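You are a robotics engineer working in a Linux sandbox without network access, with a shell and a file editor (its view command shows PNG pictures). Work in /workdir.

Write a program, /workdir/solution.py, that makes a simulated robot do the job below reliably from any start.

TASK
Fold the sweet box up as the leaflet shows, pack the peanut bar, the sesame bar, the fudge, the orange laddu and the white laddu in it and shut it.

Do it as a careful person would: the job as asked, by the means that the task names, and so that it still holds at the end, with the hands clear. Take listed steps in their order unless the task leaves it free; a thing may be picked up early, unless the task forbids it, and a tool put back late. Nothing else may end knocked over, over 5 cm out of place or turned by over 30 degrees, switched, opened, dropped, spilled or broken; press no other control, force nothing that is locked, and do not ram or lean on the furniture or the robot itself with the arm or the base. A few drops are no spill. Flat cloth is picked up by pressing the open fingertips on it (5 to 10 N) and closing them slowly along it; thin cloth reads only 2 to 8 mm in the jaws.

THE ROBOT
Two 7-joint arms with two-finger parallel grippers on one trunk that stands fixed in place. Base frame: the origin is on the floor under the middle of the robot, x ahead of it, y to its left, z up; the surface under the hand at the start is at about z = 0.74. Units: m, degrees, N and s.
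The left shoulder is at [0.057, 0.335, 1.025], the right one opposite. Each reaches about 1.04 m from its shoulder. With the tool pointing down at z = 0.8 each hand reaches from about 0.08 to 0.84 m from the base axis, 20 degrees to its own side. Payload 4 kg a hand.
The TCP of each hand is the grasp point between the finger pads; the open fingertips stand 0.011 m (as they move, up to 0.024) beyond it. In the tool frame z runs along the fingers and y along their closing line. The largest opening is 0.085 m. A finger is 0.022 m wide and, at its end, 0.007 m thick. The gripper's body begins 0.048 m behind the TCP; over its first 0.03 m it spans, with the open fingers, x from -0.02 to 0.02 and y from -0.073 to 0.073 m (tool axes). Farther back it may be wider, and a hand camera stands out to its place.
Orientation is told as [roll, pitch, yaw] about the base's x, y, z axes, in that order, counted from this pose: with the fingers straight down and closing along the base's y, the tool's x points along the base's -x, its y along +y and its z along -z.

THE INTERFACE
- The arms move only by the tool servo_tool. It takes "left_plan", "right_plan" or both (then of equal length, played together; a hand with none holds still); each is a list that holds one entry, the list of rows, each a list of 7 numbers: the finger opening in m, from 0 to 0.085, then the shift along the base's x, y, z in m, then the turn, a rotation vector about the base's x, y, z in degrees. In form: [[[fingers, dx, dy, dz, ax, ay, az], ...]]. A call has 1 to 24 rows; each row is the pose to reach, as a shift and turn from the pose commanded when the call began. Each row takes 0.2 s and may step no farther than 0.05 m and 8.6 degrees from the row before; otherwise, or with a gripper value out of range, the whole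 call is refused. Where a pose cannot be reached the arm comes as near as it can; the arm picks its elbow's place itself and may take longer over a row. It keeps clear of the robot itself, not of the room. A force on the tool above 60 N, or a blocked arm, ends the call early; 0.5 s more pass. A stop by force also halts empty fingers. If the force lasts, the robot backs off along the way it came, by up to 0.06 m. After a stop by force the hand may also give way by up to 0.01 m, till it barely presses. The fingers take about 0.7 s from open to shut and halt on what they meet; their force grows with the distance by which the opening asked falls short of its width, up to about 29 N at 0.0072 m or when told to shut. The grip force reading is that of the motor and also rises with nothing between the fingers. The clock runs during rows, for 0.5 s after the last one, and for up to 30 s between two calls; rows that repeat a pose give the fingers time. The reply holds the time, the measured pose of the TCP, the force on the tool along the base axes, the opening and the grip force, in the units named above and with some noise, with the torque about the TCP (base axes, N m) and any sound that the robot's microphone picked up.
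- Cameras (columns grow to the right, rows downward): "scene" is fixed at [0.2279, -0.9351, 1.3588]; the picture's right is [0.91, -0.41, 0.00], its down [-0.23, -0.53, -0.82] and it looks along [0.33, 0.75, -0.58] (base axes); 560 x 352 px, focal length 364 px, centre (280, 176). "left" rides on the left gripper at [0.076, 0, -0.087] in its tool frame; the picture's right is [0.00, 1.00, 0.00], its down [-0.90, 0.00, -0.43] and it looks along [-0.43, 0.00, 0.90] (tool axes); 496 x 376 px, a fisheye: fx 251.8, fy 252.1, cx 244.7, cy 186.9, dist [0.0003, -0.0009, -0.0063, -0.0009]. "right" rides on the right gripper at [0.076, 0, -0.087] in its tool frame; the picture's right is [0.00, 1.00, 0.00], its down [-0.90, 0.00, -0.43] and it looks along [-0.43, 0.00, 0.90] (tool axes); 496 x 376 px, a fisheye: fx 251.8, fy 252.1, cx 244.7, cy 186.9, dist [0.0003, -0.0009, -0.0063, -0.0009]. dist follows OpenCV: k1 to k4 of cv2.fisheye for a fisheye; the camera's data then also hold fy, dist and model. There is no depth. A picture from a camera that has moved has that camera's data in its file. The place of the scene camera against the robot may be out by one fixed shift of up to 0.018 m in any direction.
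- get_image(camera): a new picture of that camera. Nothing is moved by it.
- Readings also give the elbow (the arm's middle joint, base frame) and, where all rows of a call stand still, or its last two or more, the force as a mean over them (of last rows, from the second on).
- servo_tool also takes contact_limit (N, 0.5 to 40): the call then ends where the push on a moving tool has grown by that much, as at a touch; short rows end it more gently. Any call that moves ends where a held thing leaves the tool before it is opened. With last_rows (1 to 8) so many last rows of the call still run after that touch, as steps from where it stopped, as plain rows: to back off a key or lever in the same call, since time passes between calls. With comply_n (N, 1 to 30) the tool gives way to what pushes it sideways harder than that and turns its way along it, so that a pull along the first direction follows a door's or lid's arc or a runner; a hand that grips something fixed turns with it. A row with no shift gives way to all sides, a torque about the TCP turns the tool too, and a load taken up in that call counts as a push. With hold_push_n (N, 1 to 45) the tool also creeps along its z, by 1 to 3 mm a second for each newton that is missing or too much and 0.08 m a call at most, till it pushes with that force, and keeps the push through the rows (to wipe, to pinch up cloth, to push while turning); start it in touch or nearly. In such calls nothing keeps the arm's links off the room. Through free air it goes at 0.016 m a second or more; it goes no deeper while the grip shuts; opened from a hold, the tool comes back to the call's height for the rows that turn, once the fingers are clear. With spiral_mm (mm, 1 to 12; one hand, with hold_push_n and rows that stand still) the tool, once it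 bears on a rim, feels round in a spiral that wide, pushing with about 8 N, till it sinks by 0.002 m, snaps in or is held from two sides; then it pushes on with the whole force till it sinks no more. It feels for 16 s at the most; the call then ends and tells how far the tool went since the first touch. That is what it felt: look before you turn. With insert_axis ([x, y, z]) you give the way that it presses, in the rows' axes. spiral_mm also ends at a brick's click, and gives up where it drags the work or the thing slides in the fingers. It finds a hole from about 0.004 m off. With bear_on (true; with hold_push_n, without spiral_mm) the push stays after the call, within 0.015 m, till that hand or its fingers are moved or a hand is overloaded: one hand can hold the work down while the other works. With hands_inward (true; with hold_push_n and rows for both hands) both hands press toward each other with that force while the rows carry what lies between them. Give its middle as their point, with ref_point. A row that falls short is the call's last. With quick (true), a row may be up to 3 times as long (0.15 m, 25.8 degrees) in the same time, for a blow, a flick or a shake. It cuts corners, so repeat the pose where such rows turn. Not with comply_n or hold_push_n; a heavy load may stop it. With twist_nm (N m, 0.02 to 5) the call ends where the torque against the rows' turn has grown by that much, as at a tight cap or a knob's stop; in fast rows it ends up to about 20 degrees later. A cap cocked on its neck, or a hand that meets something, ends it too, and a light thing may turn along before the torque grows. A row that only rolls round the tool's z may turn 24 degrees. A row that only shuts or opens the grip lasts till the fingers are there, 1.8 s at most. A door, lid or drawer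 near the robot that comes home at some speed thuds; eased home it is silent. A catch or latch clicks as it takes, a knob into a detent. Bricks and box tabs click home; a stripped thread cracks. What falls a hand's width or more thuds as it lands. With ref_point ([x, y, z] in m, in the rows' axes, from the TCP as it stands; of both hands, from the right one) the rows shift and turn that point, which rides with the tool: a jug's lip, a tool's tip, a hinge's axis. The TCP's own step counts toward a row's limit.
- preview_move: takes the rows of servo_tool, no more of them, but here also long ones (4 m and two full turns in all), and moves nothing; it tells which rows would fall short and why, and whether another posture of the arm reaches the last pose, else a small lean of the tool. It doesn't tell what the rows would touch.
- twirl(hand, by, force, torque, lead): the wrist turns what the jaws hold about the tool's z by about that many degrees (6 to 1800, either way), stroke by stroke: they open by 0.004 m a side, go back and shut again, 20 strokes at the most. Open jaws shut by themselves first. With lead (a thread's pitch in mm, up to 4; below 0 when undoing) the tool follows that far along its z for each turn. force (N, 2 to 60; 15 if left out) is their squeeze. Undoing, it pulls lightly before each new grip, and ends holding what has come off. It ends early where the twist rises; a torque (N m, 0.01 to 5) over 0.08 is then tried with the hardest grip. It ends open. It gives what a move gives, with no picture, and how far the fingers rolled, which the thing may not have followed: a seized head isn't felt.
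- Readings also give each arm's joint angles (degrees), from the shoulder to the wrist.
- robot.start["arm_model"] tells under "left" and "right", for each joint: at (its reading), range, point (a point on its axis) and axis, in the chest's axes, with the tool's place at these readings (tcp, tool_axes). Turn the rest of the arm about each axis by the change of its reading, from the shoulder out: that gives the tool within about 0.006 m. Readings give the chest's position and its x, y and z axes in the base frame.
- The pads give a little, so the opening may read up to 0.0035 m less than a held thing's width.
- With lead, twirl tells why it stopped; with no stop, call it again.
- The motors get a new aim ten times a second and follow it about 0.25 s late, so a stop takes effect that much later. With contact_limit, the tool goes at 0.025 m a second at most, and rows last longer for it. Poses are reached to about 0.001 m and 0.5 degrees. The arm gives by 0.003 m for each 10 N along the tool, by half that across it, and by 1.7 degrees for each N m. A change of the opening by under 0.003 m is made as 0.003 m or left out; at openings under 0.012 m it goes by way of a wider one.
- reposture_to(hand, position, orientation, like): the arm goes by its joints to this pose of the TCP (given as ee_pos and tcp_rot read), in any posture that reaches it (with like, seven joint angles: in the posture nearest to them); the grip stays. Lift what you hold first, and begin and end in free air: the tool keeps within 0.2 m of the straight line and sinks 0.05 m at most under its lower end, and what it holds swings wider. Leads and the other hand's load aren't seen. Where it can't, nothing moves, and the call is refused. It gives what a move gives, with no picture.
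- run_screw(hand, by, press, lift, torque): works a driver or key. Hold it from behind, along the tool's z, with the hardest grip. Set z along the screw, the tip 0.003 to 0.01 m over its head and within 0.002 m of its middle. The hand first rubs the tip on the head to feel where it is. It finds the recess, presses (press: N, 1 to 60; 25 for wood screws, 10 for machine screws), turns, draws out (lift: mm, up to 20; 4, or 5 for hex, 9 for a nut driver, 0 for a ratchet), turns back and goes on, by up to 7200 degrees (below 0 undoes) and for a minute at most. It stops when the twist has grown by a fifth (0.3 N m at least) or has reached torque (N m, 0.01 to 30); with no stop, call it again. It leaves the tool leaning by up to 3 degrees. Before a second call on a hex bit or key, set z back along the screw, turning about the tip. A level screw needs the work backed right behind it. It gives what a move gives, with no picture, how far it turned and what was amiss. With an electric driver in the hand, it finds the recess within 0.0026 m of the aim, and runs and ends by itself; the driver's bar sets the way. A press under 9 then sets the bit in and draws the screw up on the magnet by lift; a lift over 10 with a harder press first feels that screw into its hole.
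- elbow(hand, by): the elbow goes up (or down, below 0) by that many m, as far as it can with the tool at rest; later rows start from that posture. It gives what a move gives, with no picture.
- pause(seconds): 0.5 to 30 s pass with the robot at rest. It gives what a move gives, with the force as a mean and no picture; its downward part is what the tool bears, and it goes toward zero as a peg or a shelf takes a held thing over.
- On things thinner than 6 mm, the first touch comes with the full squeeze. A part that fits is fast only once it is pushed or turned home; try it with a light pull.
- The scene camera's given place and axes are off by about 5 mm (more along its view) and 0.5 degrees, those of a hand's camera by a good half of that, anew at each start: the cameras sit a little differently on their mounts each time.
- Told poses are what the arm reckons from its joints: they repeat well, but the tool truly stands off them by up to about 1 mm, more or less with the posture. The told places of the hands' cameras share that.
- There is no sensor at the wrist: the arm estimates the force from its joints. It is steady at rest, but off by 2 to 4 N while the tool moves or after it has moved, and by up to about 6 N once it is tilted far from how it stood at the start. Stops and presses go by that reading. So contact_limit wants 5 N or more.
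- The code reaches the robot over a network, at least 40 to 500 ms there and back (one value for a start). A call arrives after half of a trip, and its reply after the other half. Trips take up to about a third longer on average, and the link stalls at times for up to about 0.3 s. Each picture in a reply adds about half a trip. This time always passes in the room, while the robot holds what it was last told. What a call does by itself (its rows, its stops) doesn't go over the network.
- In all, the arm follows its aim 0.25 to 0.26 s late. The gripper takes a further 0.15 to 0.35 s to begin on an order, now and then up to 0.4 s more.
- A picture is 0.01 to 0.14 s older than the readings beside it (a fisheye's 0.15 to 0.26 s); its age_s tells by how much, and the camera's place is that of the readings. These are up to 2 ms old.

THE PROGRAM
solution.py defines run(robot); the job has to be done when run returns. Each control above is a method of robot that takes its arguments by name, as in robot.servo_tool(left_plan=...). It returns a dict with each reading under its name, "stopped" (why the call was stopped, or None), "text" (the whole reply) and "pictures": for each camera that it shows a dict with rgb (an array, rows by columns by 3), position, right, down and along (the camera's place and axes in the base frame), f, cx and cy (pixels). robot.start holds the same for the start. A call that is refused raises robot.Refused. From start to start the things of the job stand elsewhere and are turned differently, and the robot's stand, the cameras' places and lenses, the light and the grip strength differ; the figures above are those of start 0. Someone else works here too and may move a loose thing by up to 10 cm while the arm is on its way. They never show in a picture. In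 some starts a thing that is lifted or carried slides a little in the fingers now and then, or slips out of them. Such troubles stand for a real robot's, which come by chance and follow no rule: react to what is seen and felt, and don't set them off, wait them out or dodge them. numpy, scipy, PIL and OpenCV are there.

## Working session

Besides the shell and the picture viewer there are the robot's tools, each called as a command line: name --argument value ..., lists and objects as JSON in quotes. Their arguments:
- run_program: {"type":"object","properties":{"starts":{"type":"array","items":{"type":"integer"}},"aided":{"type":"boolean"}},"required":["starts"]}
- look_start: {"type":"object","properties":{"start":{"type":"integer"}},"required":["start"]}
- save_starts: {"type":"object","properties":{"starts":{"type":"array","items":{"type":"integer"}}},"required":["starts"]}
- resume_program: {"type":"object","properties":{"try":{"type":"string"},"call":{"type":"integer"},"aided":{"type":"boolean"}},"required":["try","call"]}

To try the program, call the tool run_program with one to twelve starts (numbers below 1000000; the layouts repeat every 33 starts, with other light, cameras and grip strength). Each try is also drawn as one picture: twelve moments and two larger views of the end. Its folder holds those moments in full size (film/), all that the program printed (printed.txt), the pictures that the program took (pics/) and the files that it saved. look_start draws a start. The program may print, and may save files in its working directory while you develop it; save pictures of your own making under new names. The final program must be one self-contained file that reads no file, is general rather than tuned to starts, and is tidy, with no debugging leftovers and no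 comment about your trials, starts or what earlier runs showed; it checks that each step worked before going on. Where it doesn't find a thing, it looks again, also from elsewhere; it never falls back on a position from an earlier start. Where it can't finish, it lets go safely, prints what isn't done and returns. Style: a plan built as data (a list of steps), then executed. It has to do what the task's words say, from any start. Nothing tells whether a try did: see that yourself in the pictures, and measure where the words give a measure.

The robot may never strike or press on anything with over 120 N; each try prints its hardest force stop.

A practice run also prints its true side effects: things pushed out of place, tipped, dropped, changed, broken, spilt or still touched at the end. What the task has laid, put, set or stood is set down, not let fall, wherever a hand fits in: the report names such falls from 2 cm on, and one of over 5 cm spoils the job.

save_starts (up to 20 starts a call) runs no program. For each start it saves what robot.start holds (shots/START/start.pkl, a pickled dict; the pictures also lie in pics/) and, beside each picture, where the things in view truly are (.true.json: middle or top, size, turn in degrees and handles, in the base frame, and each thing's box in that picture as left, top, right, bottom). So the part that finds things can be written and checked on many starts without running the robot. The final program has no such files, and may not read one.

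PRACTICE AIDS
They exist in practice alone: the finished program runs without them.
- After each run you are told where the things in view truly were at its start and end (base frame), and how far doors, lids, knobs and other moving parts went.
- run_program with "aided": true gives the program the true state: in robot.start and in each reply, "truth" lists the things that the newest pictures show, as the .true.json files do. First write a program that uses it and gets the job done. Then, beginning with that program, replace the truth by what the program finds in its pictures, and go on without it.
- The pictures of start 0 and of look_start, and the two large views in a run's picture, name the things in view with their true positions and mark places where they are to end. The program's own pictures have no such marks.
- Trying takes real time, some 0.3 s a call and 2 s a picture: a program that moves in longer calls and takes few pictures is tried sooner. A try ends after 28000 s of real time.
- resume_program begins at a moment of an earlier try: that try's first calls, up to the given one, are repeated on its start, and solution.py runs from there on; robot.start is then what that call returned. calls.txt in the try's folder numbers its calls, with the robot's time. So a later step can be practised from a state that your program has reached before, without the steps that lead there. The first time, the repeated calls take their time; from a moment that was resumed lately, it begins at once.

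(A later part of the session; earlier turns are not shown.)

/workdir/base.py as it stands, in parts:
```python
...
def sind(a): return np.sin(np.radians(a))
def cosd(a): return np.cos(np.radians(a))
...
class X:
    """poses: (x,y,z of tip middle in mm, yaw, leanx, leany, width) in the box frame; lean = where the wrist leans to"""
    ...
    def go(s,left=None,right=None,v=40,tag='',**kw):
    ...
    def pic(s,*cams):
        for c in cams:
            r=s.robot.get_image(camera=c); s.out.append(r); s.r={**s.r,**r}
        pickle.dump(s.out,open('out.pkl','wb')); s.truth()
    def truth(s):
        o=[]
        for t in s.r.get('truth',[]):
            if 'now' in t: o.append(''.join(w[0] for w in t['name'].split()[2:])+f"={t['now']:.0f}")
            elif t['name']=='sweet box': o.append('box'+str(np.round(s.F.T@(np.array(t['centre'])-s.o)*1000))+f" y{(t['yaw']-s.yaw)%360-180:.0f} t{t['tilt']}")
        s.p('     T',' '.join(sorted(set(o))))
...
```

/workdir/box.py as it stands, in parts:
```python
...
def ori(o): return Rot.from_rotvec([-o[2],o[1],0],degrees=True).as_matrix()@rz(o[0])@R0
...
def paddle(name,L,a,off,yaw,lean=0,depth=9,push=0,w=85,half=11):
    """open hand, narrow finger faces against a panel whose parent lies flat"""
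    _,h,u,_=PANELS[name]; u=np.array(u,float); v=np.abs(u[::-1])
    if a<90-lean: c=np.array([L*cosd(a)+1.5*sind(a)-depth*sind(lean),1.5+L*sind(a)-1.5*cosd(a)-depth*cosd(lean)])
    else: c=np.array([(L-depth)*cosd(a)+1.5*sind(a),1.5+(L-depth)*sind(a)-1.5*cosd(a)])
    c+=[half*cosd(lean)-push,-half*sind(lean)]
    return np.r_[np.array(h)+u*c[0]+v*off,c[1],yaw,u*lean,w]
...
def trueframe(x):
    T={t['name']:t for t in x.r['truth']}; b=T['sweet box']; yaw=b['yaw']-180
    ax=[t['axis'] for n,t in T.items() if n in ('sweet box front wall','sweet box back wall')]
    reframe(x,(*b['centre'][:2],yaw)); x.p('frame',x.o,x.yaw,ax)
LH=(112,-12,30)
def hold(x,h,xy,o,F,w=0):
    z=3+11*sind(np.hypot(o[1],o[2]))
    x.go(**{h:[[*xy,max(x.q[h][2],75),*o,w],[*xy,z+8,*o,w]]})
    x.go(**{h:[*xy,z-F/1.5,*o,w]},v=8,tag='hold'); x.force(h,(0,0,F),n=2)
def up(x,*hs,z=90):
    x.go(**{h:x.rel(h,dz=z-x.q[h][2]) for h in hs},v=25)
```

```bash
cd /workdir && ls && cat base.py && cat box.py && cat e2.py && cat mk.sh lg show.py
```

```text
__pycache__
base.py
box.py
e1.py
e2.py
lg
lib0.py
mk.sh
pics
runs
shots
show.py
solution.py
start0
tmp
import numpy as np, pickle
from scipy.spatial.transform import Rotation as Rot
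R0=np.diag([-1.,1,-1]); HANDS=('left','right')
def rx(a): return Rot.from_euler('x',a,degrees=True).as_matrix()
def ry(a): return Rot.from_euler('y',a,degrees=True).as_matrix()
def rz(a): return Rot.from_euler('z',a,degrees=True).as_matrix()
def sind(a): return np.sin(np.radians(a))
def cosd(a): return np.cos(np.radians(a))
def tipd(w): return np.sqrt(57.5**2-(37-(85.4-w)/2)**2)-33
class X:
    """poses: (x,y,z of tip middle in mm, yaw, leanx, leany, width) in the box frame; lean = where the wrist leans to"""
    def __init__(s,robot,frame=None):
        s.robot=robot; s.r=robot.start; s.out=[]; s.log=open('log.txt','w')
        if frame is None:
            b=[t for t in s.r['truth'] if t['name']=='sweet box'][0]; frame=(*b['centre'][:2],b['yaw']-180)
        s.o=np.array([frame[0],frame[1],0.74]); s.yaw=(frame[2]+180)%360-180; s.F=rz(s.yaw)
        s.cmd={}; s.q={}
        for h in HANDS: s.sync(h)
    def p(s,*a): print(*a,file=s.log,flush=True)
    def meas(s,h): return np.array(s.r[h+'_ee_pos']),Rot.from_euler('xyz',s.r[h+'_tcp_rot'],degrees=True).as_matrix()@R0
    def toq(s,h,p,R,w):
        Rw=s.F.T@R; z=Rw[:,2]; tip=s.F.T@(p-s.o)*1000+z*tipd(w)
        t=np.degrees(np.arccos(np.clip(-z[2],-1,1))); l=-z[:2]/(np.hypot(*z[:2])+1e-12)*t
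        Y=Rot.from_rotvec([-l[1],l[0],0],degrees=True).as_matrix().T@Rw@R0
        yaw=np.degrees(np.arctan2(Y[1,0],Y[0,0])); j=s.r[h+'_joint angles'][6]
        g=(j-135 if h=='right' else 135-j)-s.yaw
        return np.r_[tip,(yaw-g+180)%360-180+g,l,w]
    def fromq(s,q):
        Rw=Rot.from_rotvec([-q[5],q[4],0],degrees=True).as_matrix()@rz(q[3])@R0
        return s.o+s.F@(q[:3]-Rw[:,2]*tipd(q[6]))/1000,s.F@Rw
    def sync(s,h):
        w=s.q[h][6] if h in s.q else min(85,max(0,s.r[h+'_width']*1000))
        if w<1.5: w=0
        s.cmd[h]=s.meas(h); s.q[h]=s.toq(h,*s.cmd[h],w)
    def go(s,left=None,right=None,v=40,tag='',**kw):
        P={h:np.atleast_2d(np.array(p,float)) for h,p in (('left',left),('right',right)) if p is not None}
        n=max(len(p) for p in P.values()); seq={h:[] for h in P}
        for i in range(n):
            A={h:(seq[h][-1] if seq[h] else s.q[h]) for h in P}; B={h:P[h][min(i,len(P[h])-1)] for h in P}
            m=1
            for h in P:
                d=B[h]-A[h]
                m=max(m,np.linalg.norm(d[:3])/v,np.linalg.norm(s.fromq(B[h])[0]-s.fromq(A[h])[0])/0.045,(abs(d[3])+np.hypot(d[4],d[5]))/8.3)
            m=int(np.ceil(m-1e-6))
            for h in P: seq[h]+=[A[h]+(B[h]-A[h])*(k+1)/m for k in range(m)]
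        N=len(seq[h])
        for k in range(0,N,24):
            plans={}
            for h in P:
                p0,Ra=s.cmd[h]; rows=[]
                for q in seq[h][k:k+24]:
                    p,R=s.fromq(q); rows.append([float(x) for x in (np.clip(q[6]/1000,0,0.085),*(p-p0),*Rot.from_matrix(R@Ra.T).as_rotvec(degrees=True))])
                plans[h+'_plan']=[rows]; s.cmd[h]=(p,R); s.q[h]=q
            s.r=s.robot.servo_tool(**plans,**kw)
            s.extra()
            if s.r['stopped'] or 'out of reach' in s.r['text']:
                for h in P: s.sync(h)
                break
        s.rep(tag,P)
    def extra(s):
        for l in s.r['text'].split('\n'):
            if not l.startswith(('t:','left_','right_','chest')) and 'joints allow' not in l: s.p('   !!',l)
    def rep(s,tag,P=HANDS):
        o=f"{tag} t={s.r['t']:.0f}"
        for h in HANDS:
            q=s.toq(h,*s.meas(h),s.r[h+'_width']*1000); f=s.F.T@s.r[h+'_contact_force']
            if h in P: o+=f" {h[0].upper()} "+' '.join(f'{x:.1f}' for x in q[:3])+' |'+' '.join(f'{x:.0f}' for x in q[3:6])+f' w{q[6]:.1f}'
            o+=f" f{h[0]}("+' '.join(f'{x:.0f}' for x in f)+')'
        s.p(o)
    def pic(s,*cams):
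        for c in cams:
            r=s.robot.get_image(camera=c); s.out.append(r); s.r={**s.r,**r}
        pickle.dump(s.out,open('out.pkl','wb')); s.truth()
    def truth(s):
        o=[]
        for t in s.r.get('truth',[]):
            if 'now' in t: o.append(''.join(w[0] for w in t['name'].split()[2:])+f"={t['now']:.0f}")
            elif t['name']=='sweet box': o.append('box'+str(np.round(s.F.T@(np.array(t['centre'])-s.o)*1000))+f" y{(t['yaw']-s.yaw)%360-180:.0f} t{t['tilt']}")
        s.p('     T',' '.join(sorted(set(o))))
    def rel(s,h,dx=0,dy=0,dz=0,w=None):
        q=s.q[h].copy(); q[:3]+=[dx,dy,dz]
        if w is not None: q[6]=w
        return q
    def f(s,h): return s.F.T@s.r[h+'_contact_force']
    def press(s,h,d,F,k=1.6,n=4,tag='press'):
        d=np.array(d,float)
        for _ in range(n):
            e=F+s.f(h)@d
            if abs(e)<max(1.5,0.12*F): break
            q=s.q[h].copy(); q[:3]+=d*np.clip(e/k,-10,10); s.go(**{h:q},v=4,tag=tag)
    def ang(s,n): return ([t['now'] for t in s.r['truth'] if t['name']=='sweet box '+n]+[None])[0]
    def force(s,h,F,k=1.8,n=4,tag='force'):
        for _ in range(n):
            e=s.f(h)-np.array(F)
            if np.linalg.norm(e)<3.5: break
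            q=s.q[h].copy(); q[:3]+=np.clip(e/k,-12,12); s.go(**{h:q},v=4,tag=tag)
# name: parent, hinge point (flat), outward direction, outline
def _m(P): return [(-x,y) for x,y in P]
def _f(P): return [(x,-y) for x,y in P]
def _s(P): return P+_m(P)[::-1]
_side=[(91.5,-93.3),(142.7,-93.3),(142.7,93.3),(91.5,93.3)]
_ear=[(94.5,93.3),(140.5,93.3),(140.5,133),(130,152.5),(94.5,152.5)]
_wing=[(86.8,-155),(96,-158),(106,-166),(117,-181),(128,-201),(128,-307),(86.8,-323)]
PANELS={'base':(None,(0,0),(1,0),_s([(91.5,-96.6),(91.5,96.6)])),
 'side+':('base',(91.5,0),(1,0),_side),'side-':('base',(-91.5,0),(-1,0),_m(_side)),
 'fear+':('side+',(0,93.3),(0,1),_ear),'fear-':('side-',(0,93.3),(0,1),_m(_ear)),
 'bear+':('side+',(0,-93.3),(0,-1),_f(_ear)),'bear-':('side-',(0,-93.3),(0,-1),_f(_m(_ear))),
 'front':('base',(0,96.6),(0,1),_s([(92.5,96.6),(92.5,147.6)])),
 'top':('front',(0,147.6),(0,1),_s([(89,147.6),(89,154.3)])),
 'inner':('top',(0,154.3),(0,1),_s([(89,154.3),(86.5,202.5),(67,202.5),(64,205.5),(35,205.5),(32,202.5)])),
 'back':('base',(0,-96.6),(0,-1),_s([(90.5,-96.6),(90.5,-147.5)])),
 'lid':('back',(0,-147.5),(0,-1),_s([(86.8,-147.5),(86.8,-330.5)])),
 'wing+':('lid',(86.8,0),(1,0),_wing),'wing-':('lid',(-86.8,0),(-1,0),_m(_wing)),
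 'flap':('lid',(0,-330.5),(0,-1),_s([(81,-330.5),(69,-372.5)]))}
def ptf(name,A):
    par,h,u,_=PANELS[name]
    if par is None: return np.eye(3),np.zeros(3)
    Rp,tp=ptf(par,A); h=np.array([*h,1.5]); R=Rot.from_rotvec(np.array([u[1],-u[0],0.])*A.get(name,0),degrees=True).as_matrix()
    return Rp@R,Rp@(h-R@h)+tp
def ori(o): return Rot.from_rotvec([-o[2],o[1],0],degrees=True).as_matrix()@rz(o[0])@R0
def inpoly(P,pts):
    import cv2
    c=np.array(P,np.float32); return np.array([cv2.pointPolygonTest(c,(float(a),float(b)),False)>=0 for a,b in pts[:,:2]])
def touch(name,A,xy,o,w=0,gap=0):
    """tip pose with the fingers against the outer face of a panel, tip over the flat point xy"""
    R,t=ptf(name,A); G=ori(o)
    pts=np.array([(a,s*(w/2+b),-c) for a in (-11,0,11) for b in (0,6.5) for s in (-1,1) for c in np.arange(0,38,1.)])@(R.T@G).T+[*xy,0]
    m=inpoly(PANELS[name][3],pts); d=pts[m,2].max()
    return np.r_[R@[*xy,-d-gap]+t,o,w]
def paddle(name,L,a,off,yaw,lean=0,depth=9,push=0,w=85,half=11):
    """open hand, narrow finger faces against a panel whose parent lies flat"""
    _,h,u,_=PANELS[name]; u=np.array(u,float); v=np.abs(u[::-1])
    if a<90-lean: c=np.array([L*cosd(a)+1.5*sind(a)-depth*sind(lean),1.5+L*sind(a)-1.5*cosd(a)-depth*cosd(lean)])
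    else: c=np.array([(L-depth)*cosd(a)+1.5*sind(a),1.5+(L-depth)*sind(a)-1.5*cosd(a)])
    c+=[half*cosd(lean)-push,-half*sind(lean)]
    return np.r_[np.array(h)+u*c[0]+v*off,c[1],yaw,u*lean,w]
def twofinger(name,L,off,yaw,pa,za,pb,zb):
    """finger a lies toward +X/+Y of the hinge; p = push past the flat edge"""
    _,h,u,_=PANELS[name]; u=np.array(u,float); v=np.abs(u[::-1])
    turn=np.degrees(np.arctan2(pa-pb,92))*(u[0]*v[1]-u[1]*v[0])
    return np.r_[np.array(h)+u*(L+11-(pa+pb)/2)+v*off,(za+zb)/2,yaw+turn,-v*np.degrees(np.arctan2(za-zb,92)),85]
def reframe(x,frame):
    x.o=np.array([frame[0],frame[1],0.74]); x.yaw=(frame[2]+180)%360-180; x.F=rz(x.yaw)
    for h in HANDS: x.q[h]=x.toq(h,*x.cmd[h],x.q[h][6])
def trueframe(x):
    T={t['name']:t for t in x.r['truth']}; b=T['sweet box']; yaw=b['yaw']-180
    ax=[t['axis'] for n,t in T.items() if n in ('sweet box front wall','sweet box back wall')]
    reframe(x,(*b['centre'][:2],yaw)); x.p('frame',x.o,x.yaw,ax)
LH=(112,-12,30)
def hold(x,h,xy,o,F,w=0):
    z=3+11*sind(np.hypot(o[1],o[2]))
    x.go(**{h:[[*xy,max(x.q[h][2],75),*o,w],[*xy,z+8,*o,w]]})
    x.go(**{h:[*xy,z-F/1.5,*o,w]},v=8,tag='hold'); x.force(h,(0,0,F),n=2)
def up(x,*hs,z=90):
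    x.go(**{h:x.rel(h,dz=z-x.q[h][2]) for h in hs},v=25)
def run(robot):
    x=X(robot); f0=np.r_[x.o[:2],x.yaw]; f1=np.array([0.50,-0.26,0])
    x.go(left=[0,125,70,*LH,0],right=[0,-170,70,0,0,0,0])
    x.go(left=[0,125,15,*LH,0],right=[0,-170,10,0,0,0,0])
    x.go(left=[0,125,2,*LH,0],right=[0,-170,-2,0,0,0,0],v=5,tag='down')
    reframe(x,f1)
    x.go(left=[0,125,2,*LH,0],right=[0,-170,-2,0,0,0,0],v=10,tag='drag'); x.truth()
    up(x,'left','right'); x.pic('right'); trueframe(x)
    hold(x,'left',(35,45),LH,20)
    P=lambda a,**k:paddle('side-',51,a,-15,0,lean=np.interp(a,(20,80),(25,0)),**k)
    q=P(0,push=-15); x.go(right=[q+[0,0,90,0,0,0,0],q],tag='near')
    x.go(right=[P(a,push=np.interp(a,(0,10,40,70),(1,4,4,1))) for a in range(0,91,10)],v=10,tag='90'); x.truth()
    x.go(right=[P(a) for a in range(100,146,15)],v=10,tag='145'); x.truth()
    x.go(right=[P(a) for a in range(130,50,-15)],v=15,tag='back'); x.truth()
    up(x,'left','right')
    x.go(left=[-35,45,75,*LH,0],right=[30,-120,110,-90,0,0,85])
    hold(x,'left',(-35,45),LH,30)
    Q=lambda *a:twofinger('side+',50.5,-5,-180,*a)
    x.go(right=[Q(-8,100,-16,100),Q(-8,8,-16,8)]); x.pic('right')
    x.go(right=[Q(-5,-1,-13,-1),Q(12,0.5,0,0.5)],v=4,tag='push')
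    x.go(right=Q(12,8,0,0),v=2,tag='lift'); x.truth()
    x.go(right=[Q(0,8,12,1),Q(0,6,12,6),Q(9,7,9,7)],v=2,tag='swap'); x.truth()
    P=lambda a,**k:paddle('side+',51,a,-5,-180,**k)
    x.go(right=[P(a,push=np.interp(a,(20,40,70),(7,5,1))) for a in range(20,91,10)],v=10,tag='90'); x.truth()
    x.go(right=[P(a) for a in range(100,146,15)],v=10,tag='145'); x.truth()
    x.go(right=[P(a) for a in range(130,50,-15)],v=15,tag='back'); x.truth()
    up(x,'left','right'); x.pic('scene')
#!/bin/bash
cat base.py box.py "$@" > solution.py; python3 -m py_compile solution.py
#!/bin/bash
date; n=${1:-1}; for d in $(ls -d /workdir/runs/* | tail -$n); do echo "## $d"; cat $d/log.txt | sed 's/ [a-z]*=-\?0\b//g; s/-0\b\([ )]\)/0\1/g'; done
import sys,glob,cv2,numpy as np
# show.py run(or -) pattern-or-indices scale cols [crop x0 y0 x1 y1]
r=sorted(glob.glob('runs/*'))[-1] if sys.argv[1]=='-' else glob.glob(f'runs/{sys.argv[1]}*')[0]
fs=[f for f in sorted(glob.glob(r+'/pics/*.png')) if '/000_' not in f]
sel=sys.argv[2]
if sel=='all': pass
elif sel[0].isalpha(): fs=[f for f in fs if sel in f.split('/')[-1]]
elif ':' in sel: fs=eval(f'fs[{sel}]')
else: fs=[fs[int(i)] for i in sel.split(',')]
s=float(sys.argv[3]); c=int(sys.argv[4])
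ims=[]
for f in fs:
    im=cv2.imread(f)
    if len(sys.argv)>5:
        x0,y0,x1,y1=map(int,sys.argv[5:9]); im=im[y0:y1,x0:x1]
    im=cv2.resize(im,None,fx=s,fy=s,interpolation=cv2.INTER_CUBIC if s>1 else cv2.INTER_AREA); cv2.putText(im,f.split('/')[-1][:-4],(3,14),0,0.5,(0,0,255),1); ims.append(im)
H=max(i.shape[0] for i in ims); W=max(i.shape[1] for i in ims)
M=np.zeros((H*((len(ims)+c-1)//c),W*c,3),np.uint8)
for k,i in enumerate(ims): M[k//c*H:k//c*H+i.shape[0],k%c*W:k%c*W+i.shape[1]]=i
cv2.imwrite('tmp/m.png',M)
```

```bash
cd /workdir && cat lib0.py; ls runs; cat runs/015_start0/calls.txt | tail -50; ./lg 1
```

```text
import numpy as np, cv2, pickle
from scipy.spatial.transform import Rotation as Rot, Slerp
R0=np.diag([-1.,1,-1])
def ray(p,uv):
    uv=np.atleast_2d(np.array(uv,float))
    x=(uv[:,0]-p['cx'])/p['f']; y=(uv[:,1]-p['cy'])/p.get('fy',p['f'])
    if p.get('model')=='fisheye':
        rd=np.hypot(x,y)+1e-12; th=rd.copy(); k=p['dist']
        for _ in range(8): th=rd/(1+k[0]*th**2+k[1]*th**4+k[2]*th**6+k[3]*th**8)
        d=np.c_[x/rd*np.sin(th),y/rd*np.sin(th),np.cos(th)]
    else: d=np.c_[x,y,np.ones_like(x)]
    d=d@np.array([p['right'],p['down'],p['along']])
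    return d/np.linalg.norm(d,axis=1,keepdims=True)
def onplane(p,uv,z):
    d=ray(p,uv); o=np.array(p['position']); return o+d*((z-o[2])/d[:,2])[:,None]
def proj(p,X):
    X=np.array(X,float); c=(X-np.array(p['position']))@np.array([p['right'],p['down'],p['along']]).T
    if p.get('model')=='fisheye':
        r=np.hypot(c[...,0],c[...,1])+1e-12; th=np.arctan2(r,c[...,2]); k=p['dist']
        s=th*(1+k[0]*th**2+k[1]*th**4+k[2]*th**6+k[3]*th**8)/r
    else: s=1/c[...,2]
    return np.stack([c[...,0]*s*p['f']+p['cx'],c[...,1]*s*p.get('fy',p['f'])+p['cy']],-1)
003_start0
004_start0
005_start0
006_start0
007_start0
008_start0
009_start0
010_start0
011_start0
012_start0
013_start0
014_start0
015_start0
1 4.5 s servo_tool
2 5.5 s servo_tool
3 6.7 s servo_tool
4 9.7 s servo_tool
5 11.1 s servo_tool
6 11.1 s get_image
7 12.9 s servo_tool
8 14.1 s servo_tool
9 15.1 s servo_tool
10 15.8 s servo_tool
11 18.8 s servo_tool
12 20.0 s servo_tool
13 23.2 s servo_tool
14 25.2 s servo_tool
15 26.6 s servo_tool
16 29.7 s servo_tool
17 30.9 s servo_tool
18 32.3 s servo_tool
19 33.3 s servo_tool
20 34.1 s servo_tool
21 37.5 s servo_tool
22 37.5 s get_image
23 39.5 s servo_tool
24 40.5 s servo_tool
25 42.1 s servo_tool
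26 44.3 s servo_tool
27 46.3 s servo_tool
28 48.1 s servo_tool
29 49.7 s servo_tool
30 49.7 s get_image
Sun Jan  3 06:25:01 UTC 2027
## /workdir/runs/015_start0
 t=4 L -0.5 124.5 70.5 |112 -12 30 w0.0 fl(-1 1 0) R -0.7 -170.3 69.8 |0 0 0 w0.0 fr(1 -1 0)
 t=6 L 0.1 125.2 15.3 |112 -12 30 w0.0 fl(-1 0 0) R 0.2 -169.2 9.8 |0 0 0 w0.0 fr(0 0 0)
down t=7 L -0.0 124.9 8.5 |112 -12 30 w0.0 fl(-2 3 9) R 0.0 -169.6 2.3 |0 0 0 w0.0 fr(-1 -1 8)
drag t=10 L 3.3 123.5 8.4 |112 -13 31 w0.0 fl(2 0 6) R 4.0 -169.4 2.4 |0 -1 0 w0.0 fr(6 -1 8)
     T box[16. -2.  2.] y4 t0
 t=11 L 0.1 124.9 89.9 |112 -12 30 w0.0 fl(-1 0 0) R -0.6 -170.2 90.5 |0 0 0 w0.0 fr(1 -1 -1)
     T box[15. -2.  2.] y4 t0
frame [ 0.515 -0.262  0.74 ] 4.0 [[1.0, 0.07, 0.0], [-1.0, -0.07, 0.0]]
 t=13 L 34.6 45.1 17.2 |112 -12 30 w0.0 fl(-2 0 0) fr(0 -1 0)
hold t=14 L 36.2 43.6 8.3 |112 -12 31 w0.0 fl(-4 7 17) fr(0 -1 0)
force t=15 L 36.2 43.6 8.5 |112 -13 31 w0.0 fl(1 -1 16) fr(0 -1 0)
force t=16 L 36.1 43.7 8.3 |112 -13 31 w0.0 fl(-2 3 20) fr(0 -1 -1)
   !! right hand out of reach, approached as far as the arm can: row 5 (row 5: joint 4 at its end (1 is at the shoulder); short by 0.012 m and 2.0 degrees)
near t=19 fl(-2 3 20) R -132.9 -48.9 81.7 |-1 -19 0 w70.7 fr(2 -1 -1)
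   !! right hand out of reach, approached as far as the arm can: row 1 (row 1: joint 4 at its end (1 is at the shoulder); short by 0.009 m and 1.0 degrees)
90 t=20 fl(-2 3 20) R -134.4 -48.0 85.8 |-1 -19 0 w84.8 fr(1 -1 0)
     T box[ 1. -1.  1.] y0 t0
145 t=23 fl(-1 3 20) R -68.9 -15.2 26.9 |0 0 0 w84.8 fr(0 -2 0)
     T box[ 1. -1.  1.] y0 t0
back t=25 fl(-1 3 20) R -130.8 -15.0 32.2 |0 -11 0 w84.8 fr(1 -1 0)
     T box[ 1. -1.  1.] y0 t0
 t=27 L 33.2 48.9 90.1 |112 -12 30 w0.0 fl(-2 2 0) R -131.0 -15.6 90.3 |0 -11 0 w84.8 fr(1 -1 -1)
 t=30 L -35.3 45.1 75.0 |112 -12 30 w0.0 fl(0 0 0) R 31.1 -120.2 109.3 |-90 0 0 w84.8 fr(0 0 0)
 t=31 L -35.4 44.6 16.9 |112 -12 30 w0.0 fl(0 1 2) fr(1 0 0)
hold t=32 L -34.0 43.3 8.2 |112 -12 31 w0.0 fl(-6 10 25) fr(1 0 0)
force t=33 L -34.1 43.4 8.4 |112 -13 32 w0.0 fl(-2 2 25) fr(1 0 0)
force t=34 L -34.2 43.5 8.4 |112 -13 32 w0.0 fl(-1 1 28) fr(1 0 0)
 t=38 fl(0 1 27) R 165.3 -5.4 8.3 |-175 0 0 w84.8 fr(-1 -2 1)
     T box[ 1. -2.  1.] y0 t0
push t=40 fl(-4 4 31) R 155.0 -6.3 4.4 |-174 -1 0 w84.4 fr(14 0 -1)
lift t=40 fl(-4 4 30) R 153.5 -6.6 5.9 |-174 -1 -5 w84.4 fr(12 -1 -2)
     T box[-4. -3.  1.] y-1 t0 ls=10
swap t=42 fl(-4 4 31) R 147.9 -7.5 7.0 |-181 -1 1 w84.4 fr(7 -2 -3)
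     T box[-5. -3.  1.] y-1 t0 ls=12
90 t=44 fl(-4 5 31) R 106.5 -6.3 46.8 |-181 0 0 w85.1 fr(6 -2 2)
     T box[-5. -3.  1.] y-1 t0 ls=82
145 t=46 fl(-4 4 30) R 70.9 -5.2 30.6 |-180 0 0 w85.7 fr(3 -1 6)
     T box[-5. -3.  1.] y-1 t0 ls=134
back t=48 fl(-4 4 30) R 133.1 -5.7 33.6 |-180 0 0 w84.8 fr(1 -1 0)
     T box[-5. -3.  1.] y-1 t0 ls=67
 t=50 L -39.5 52.5 90.6 |112 -12 30 w0.0 fl(-1 -1 0) R 132.8 -6.1 90.4 |-180 0 0 w84.8 fr(1 0 -3)
     T box[-6.  1.  1.] y-1 t0 ls=67
```

```bash
cd /workdir && ls tmp pics | head -50; ls runs/00[3-6]*/pics; python3 -c "
import json
for t in json.load(open('shots/0/pics/000_scene.true.json')): print(t)
" | cut -c1-420
```

```text
pics:

tmp:
m.png
m2.png
s0_left.png
s0_right.png
s0_scene.png
runs/003_start0/pics:
000_left.json
000_left.png
000_right.json
000_right.png
000_scene.json
000_scene.png
003_right.json
003_right.png
007_right.json
007_right.png
010_right.json
010_right.png
014_right.json
014_right.png
017_right.json
017_right.png
021_right.json
021_right.png
024_right.json
024_right.png
028_right.json
028_right.png
031_right.json
031_right.png

runs/004_start0/pics:
000_left.json
000_left.png
000_right.json
000_right.png
000_scene.json
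000_scene.png
014_right.json
014_right.png
021_right.json
021_right.png
023_right.json
023_right.png
026_right.json
026_right.png
028_right.json
028_right.png
030_right.json
030_right.png
031_scene.json
031_scene.png
034_right.json
034_right.png

runs/005_start0/pics:
014_right.json
014_right.png
021_right.json
021_right.png
023_right.json
023_right.png
025_right.json
025_right.png
028_right.json
028_right.png
030_right.json
030_right.png

runs/006_start0/pics:
000_left.json
000_left.png
000_right.json
000_right.png
000_scene.json
000_scene.png
005_right.json
005_right.png
015_right.json
015_right.png
017_right.json
017_right.png
time_s
things
```

View /workdir/start0/pics/000_scene.png

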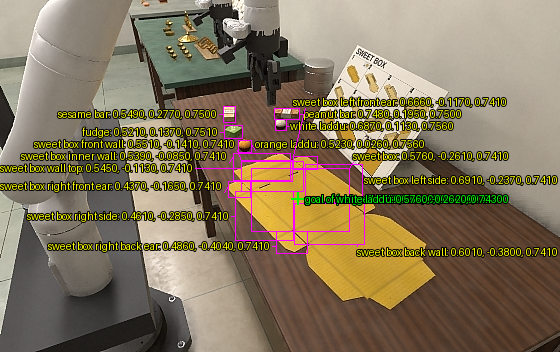

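```bash
cd /workdir && python3 show.py 003 all 0.6 3; python3 -c "
import json
for t in json.load(open('shots/0/pics/000_scene.true.json'))['things']: print(t)
" | cut -c1-420
```

```text
{'name': 'sweet box', 'centre': [0.576, -0.261, 0.741], 'size': [0.183, 0.193, 0.003], 'yaw': -168.0, 'tilt': 0, 'foot_top_z': [0.74, 0.743], 'box': [251, 168, 349, 231]}
{'name': 'peanut bar', 'centre': [0.748, 0.195, 0.75], 'size': [0.04, 0.09, 0.02], 'yaw': -121.0, 'tilt': 0, 'foot_top_z': [0.74, 0.759], 'box': [274, 108, 299, 119]}
{'name': 'sweet box inside', 'top': [0.576, -0.262, 0.743], 'size': [0.156, 0.156], 'yaw': -168.0}
{'name': 'sesame bar', 'centre': [0.549, 0.277, 0.75], 'size': [0.04, 0.09, 0.02], 'yaw': 161.0, 'tilt': 0, 'foot_top_z': [0.74, 0.759], 'box': [223, 106, 235, 122]}
{'name': 'fudge', 'centre': [0.521, 0.137, 0.751], 'size': [0.044, 0.044, 0.022], 'yaw': 123.0, 'tilt': 0, 'foot_top_z': [0.74, 0.762], 'box': [224, 125, 242, 138]}
{'name': 'orange laddu', 'centre': [0.523, 0.026, 0.756], 'size': [0.041, 0.041, 0.033], 'yaw': -5.0, 'tilt': 0, 'foot_top_z': [0.74, 0.773], 'box': [238, 140, 251, 152]}
{'name': 'white laddu', 'centre': [0.687, 0.113, 0.756], 'size': [0.041, 0.041, 0.033], 'yaw': 163.0, 'tilt': 0, 'foot_top_z': [0.74, 0.773], 'box': [275, 119, 286, 130]}
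{'name': 'sweet box front wall', 'centre': [0.551, -0.141, 0.741], 'moves': 'turns', 'axis': [0.98, 0.2, 0.0], 'pivot': [0.556, -0.166, 0.741], 'now': -0.0, 'shut_open': [90.0, 0.0], 'box': [241, 161, 303, 191]}
{'name': 'sweet box right front ear', 'centre': [0.437, -0.165, 0.741], 'handles': [[0.436, -0.142, 0.741]], 'moves': 'turns', 'axis': [0.98, 0.2, 0.0], 'pivot': [0.442, -0.194, 0.741], 'now': -0.0, 'shut_open': [90.0, 0.0], 'box': [228, 181, 250, 197]}
{'name': 'sweet box wall top', 'centre': [0.545, -0.113, 0.741], 'moves': 'turns', 'axis': [0.98, 0.2, 0.0], 'pivot': [0.546, -0.116, 0.741], 'now': -0.0, 'shut_open': [90.0, 0.0], 'box': [241, 160, 292, 181]}
{'name': 'sweet box right side', 'centre': [0.461, -0.285, 0.741], 'moves': 'turns', 'axis': [-0.2, 0.98, 0.0], 'pivot': [0.487, -0.279, 0.741], 'now': 0.0, 'shut_open': [90.0, 0.0], 'box': [235, 191, 293, 240]}
{'name': 'sweet box inner wall', 'centre': [0.539, -0.085, 0.741], 'handles': [[0.536, -0.068, 0.741]], 'moves': 'turns', 'axis': [0.98, 0.2, 0.0], 'pivot': [0.545, -0.11, 0.741], 'now': 0.0, 'shut_open': [90.0, 0.0], 'box': [233, 153, 290, 180]}
{'name': 'sweet box left front ear', 'centre': [0.666, -0.117, 0.741], 'handles': [[0.651, -0.097, 0.741]], 'moves': 'turns', 'axis': [0.98, 0.2, 0.0], 'pivot': [0.672, -0.145, 0.741], 'now': -0.0, 'shut_open': [90.0, 0.0], 'box': [293, 156, 317, 169]}
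{'name': 'sweet box left side', 'centre': [0.691, -0.237, 0.741], 'moves': 'turns', 'axis': [0.2, -0.98, 0.0], 'pivot': [0.666, -0.242, 0.741], 'now': 0.0, 'shut_open': [90.0, 0.0], 'box': [305, 164, 362, 202]}
{'name': 'sweet box back wall', 'centre': [0.601, -0.38, 0.741], 'moves': 'turns', 'axis': [-0.98, -0.2, 0.0], 'pivot': [0.596, -0.355, 0.741], 'now': -0.0, 'shut_open': [90.0, 0.0], 'box': [294, 203, 364, 244]}
{'name': 'sweet box right back ear', 'centre': [0.486, -0.404, 0.741], 'handles': [[0.495, -0.424, 0.741]], 'moves': 'turns', 'axis': [-0.98, -0.2, 0.0], 'pivot': [0.48, -0.376, 0.741], 'now': 0.0, 'shut_open': [90.0, 0.0], 'box': [276, 231, 307, 253]}
```

View /workdir/tmp/m.png

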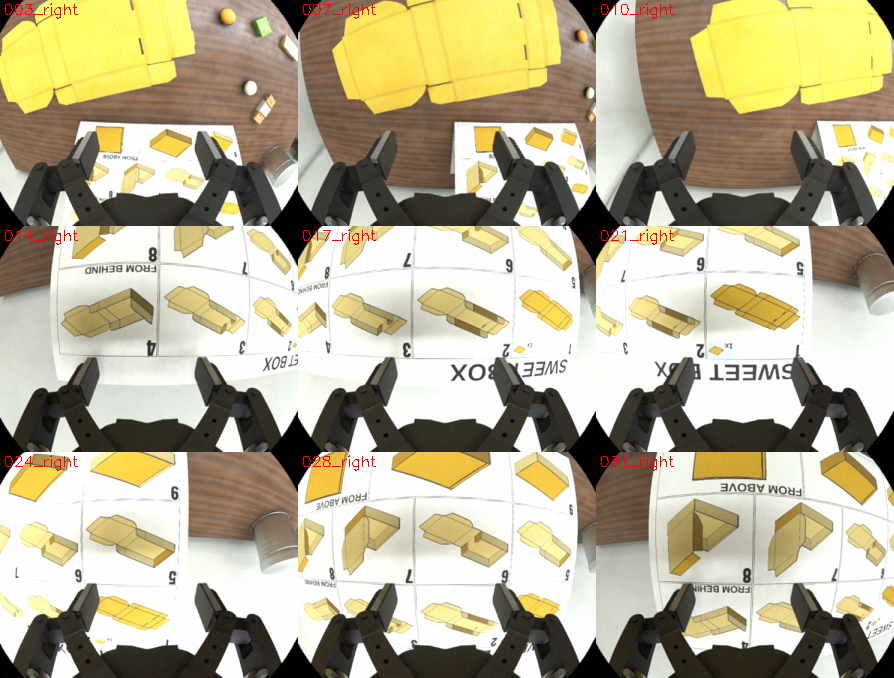

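```bash
cd /workdir && cat >> box.py <<'EOF'
def earpath(sx,sy,angs,o,r=40,z=26,side=70):
    """closed finger sweeping round an ear's hinge"""
    hx=91.5+36/np.tan(np.radians(side)); out=[]
    for a,gap in angs:
        n=np.array([sx*cosd(a),sy*sind(a),0]); G=ori(o); half=11*abs(G[:,0]@n)+6.5*abs(G[:,1]@n)+1.5+gap
        p=np.array([sx*(hx-r*sind(a)),sy*(93.3+r*cosd(a)),36])+n*half+G[:,2]*(36-z)
        out.append(np.r_[p,o,0])
    return out
EOF
cat > e3.py <<'EOF'
def run(robot):
    x=X(robot); x.p(x.o,x.yaw)
    x.go(left=[35,45,90,*LH,0],right=[[30,-120,110,-90,0,0,85],[-160,-15,80,0,-5,0,85]])
    hold(x,'left',(35,45),LH,25)
    P=lambda a,**k:paddle('side-',51,a,-15,0,lean=np.interp(a,(20,80),(8,0)),depth=np.interp(a,(0,40),(18,9)),**k)
    x.go(right=P(0,push=-8),tag='near'); x.pic('right')
    x.go(right=[P(a,push=np.interp(a,(0,20,40,70),(8,8,5,1))) for a in range(0,31,10)],v=6,tag='30'); x.truth()
    x.go(right=[P(a,push=np.interp(a,(0,20,40,70),(8,8,5,1))) for a in range(40,141,10)],v=10,tag='140'); x.truth()
    x.go(right=[P(a) for a in range(130,50,-15)],v=15,tag='back'); x.truth()
    up(x,'left','right')
    o=(180,0,10)
    x.go(left=[0,150,130,*o,0],right=[0,-60,90,-45,0,-10,0]); x.pic('left','scene'); trueframe(x)
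    hold(x,'right',(0,-60),(-45,0,-10),20)
    for sx in (-1,1):
        p=earpath(sx,1,[(0,14)]+[(a,0) for a in range(0,151,15)],o)
        x.go(left=[p[0]+[0,0,50,0,0,0,0],p[0]]); x.pic('left')
        x.go(left=p[1:8],v=12,tag='ear90'); x.truth()
        x.go(left=p[8:],v=12,tag='ear150'); x.pic('scene')
        x.go(left=p[-2:3:-2]+[p[4]+[0,0,50,0,0,0,0]],v=25,tag='back'); x.truth()
    x.go(left=[0,200,130,*o,0]); x.pic('left','scene')
EOF
./mk.sh e3.py
```

```text
(no output)
```

resume_program --try "015_start0" --call 30 --aided true

```text
start 0: the program ran to its end; ended at 95 s after 32 calls; force stops 0; side effects: wj box is still touched; picture: runs/016_start0/film.png
truly, at the start (base frame, m): sweet box middle [0.576, -0.261, 0.741], turned -168.0 degrees; peanut bar middle [0.748, 0.195, 0.75], turned -121.0 degrees; sweet box inside top [0.576, -0.262, 0.743], turned -168.0 degrees; sesame bar middle [0.549, 0.277, 0.75], turned 161.0 degrees; fudge middle [0.521, 0.137, 0.751], turned 123.0 degrees; orange laddu middle [0.523, 0.026, 0.756], turned -5.0 degrees; white laddu middle [0.687, 0.113, 0.756], turned 163.0 degrees; sweet box front wall middle [0.551, -0.141, 0.741], turned to -0.0 degrees (shut 90.0, open 0.0); sweet box right front ear middle [0.437, -0.165, 0.741], turned to -0.0 degrees (shut 90.0, open 0.0); sweet box wall top middle [0.545, -0.113, 0.741], turned to -0.0 degrees (shut 90.0, open 0.0); sweet box right side middle [0.461, -0.285, 0.741], turned to 0.0 degrees (shut 90.0, open 0.0); sweet box inner wall middle [0.539, -0.085, 0.741], turned to 0.0 degrees (shut 90.0, open 0.0); sweet box left front ear middle [0.666, -0.117, 0.741], turned to -0.0 degrees (shut 90.0, open 0.0); sweet box left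 side middle [0.691, -0.237, 0.741], turned to 0.0 degrees (shut 90.0, open 0.0); sweet box back wall middle [0.601, -0.38, 0.741], turned to -0.0 degrees (shut 90.0, open 0.0); sweet box right back ear middle [0.486, -0.404, 0.741], turned to 0.0 degrees (shut 90.0, open 0.0)
truly, at the end (base frame, m): sweet box middle [0.508, -0.26, 0.741], turned -176.0 degrees; sweet box inside top [0.508, -0.261, 0.743], turned -176.0 degrees; sesame bar middle [0.549, 0.277, 0.75], turned 161.0 degrees; fudge middle [0.521, 0.137, 0.751], turned 123.0 degrees; orange laddu middle [0.523, 0.026, 0.756], turned -5.0 degrees; white laddu middle [0.687, 0.113, 0.756], turned 163.0 degrees; sweet box back wall middle [0.516, -0.382, 0.741], turned to 0.0 degrees (shut 90.0, open 0.0); sweet box right back ear middle [0.412, -0.388, 0.764], turned to -1.4 degrees (shut 90.0, open 0.0); sweet box left back ear middle [0.619, -0.374, 0.764], turned to -0.3 degrees (shut 90.0, open 0.0); sweet box right side middle [0.405, -0.267, 0.764], turned to 62.6 degrees (shut 90.0, open 0.0); sweet box left side middle [0.611, -0.253, 0.764], turned to 62.2 degrees (shut 90.0, open 0.0); sweet box inner wall middle [0.495, -0.081, 0.742], turned to -0.0 degrees (shut 90.0, open 0.0); sweet box wall top middle [0.497, -0.109, 0.742], turned to 0.1 degrees (shut 90.0, open 0.0); sweet box front wall middle [0.499, -0.138, 0.742], turned to 0.0 degrees (shut 90.0, open 0.0); sweet box right front ear middle [0.423, -0.167, 0.777], turned to 79.0 degrees (shut 90.0, open 0.0); sweet box left front ear middle [0.579, -0.155, 0.777], turned to 76.9 degrees (shut 90.0, open 0.0)
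truly, parts that move: sweet box front wall turns from 90 (shut) to 0 (open) degrees: -0 at the start, -0 to 0.1 on the way, 0 at the end; sweet box right front ear turns from 90 (shut) to 0 (open) degrees: -0 at the start, -1.4 to 155 on the way, 79 at the end; sweet box wall top turns from 90 (shut) to 0 (open) degrees: -0 at the start, -0 to 0.1 on the way, 0.1 at the end; sweet box right side turns from 90 (shut) to 0 (open) degrees: 0 at the start, 0 to 135 on the way, 62.6 at the end; sweet box inner wall turns from 90 (shut) to 0 (open) degrees: 0 at the start, 0 to 0 on the way, -0 at the end; sweet box left front ear turns from 90 (shut) to 0 (open) degrees: -0 at the start, -0.4 to 151.6 on the way, 76.9 at the end; sweet box left side turns from 90 (shut) to 0 (open) degrees: 0 at the start, 0 to 134.4 on the way, 62.2 at the end; sweet box back wall turns from 90 (shut) to 0 (open) degrees: -0 at the start, -0 to -0 on the way, 0 at the end
```

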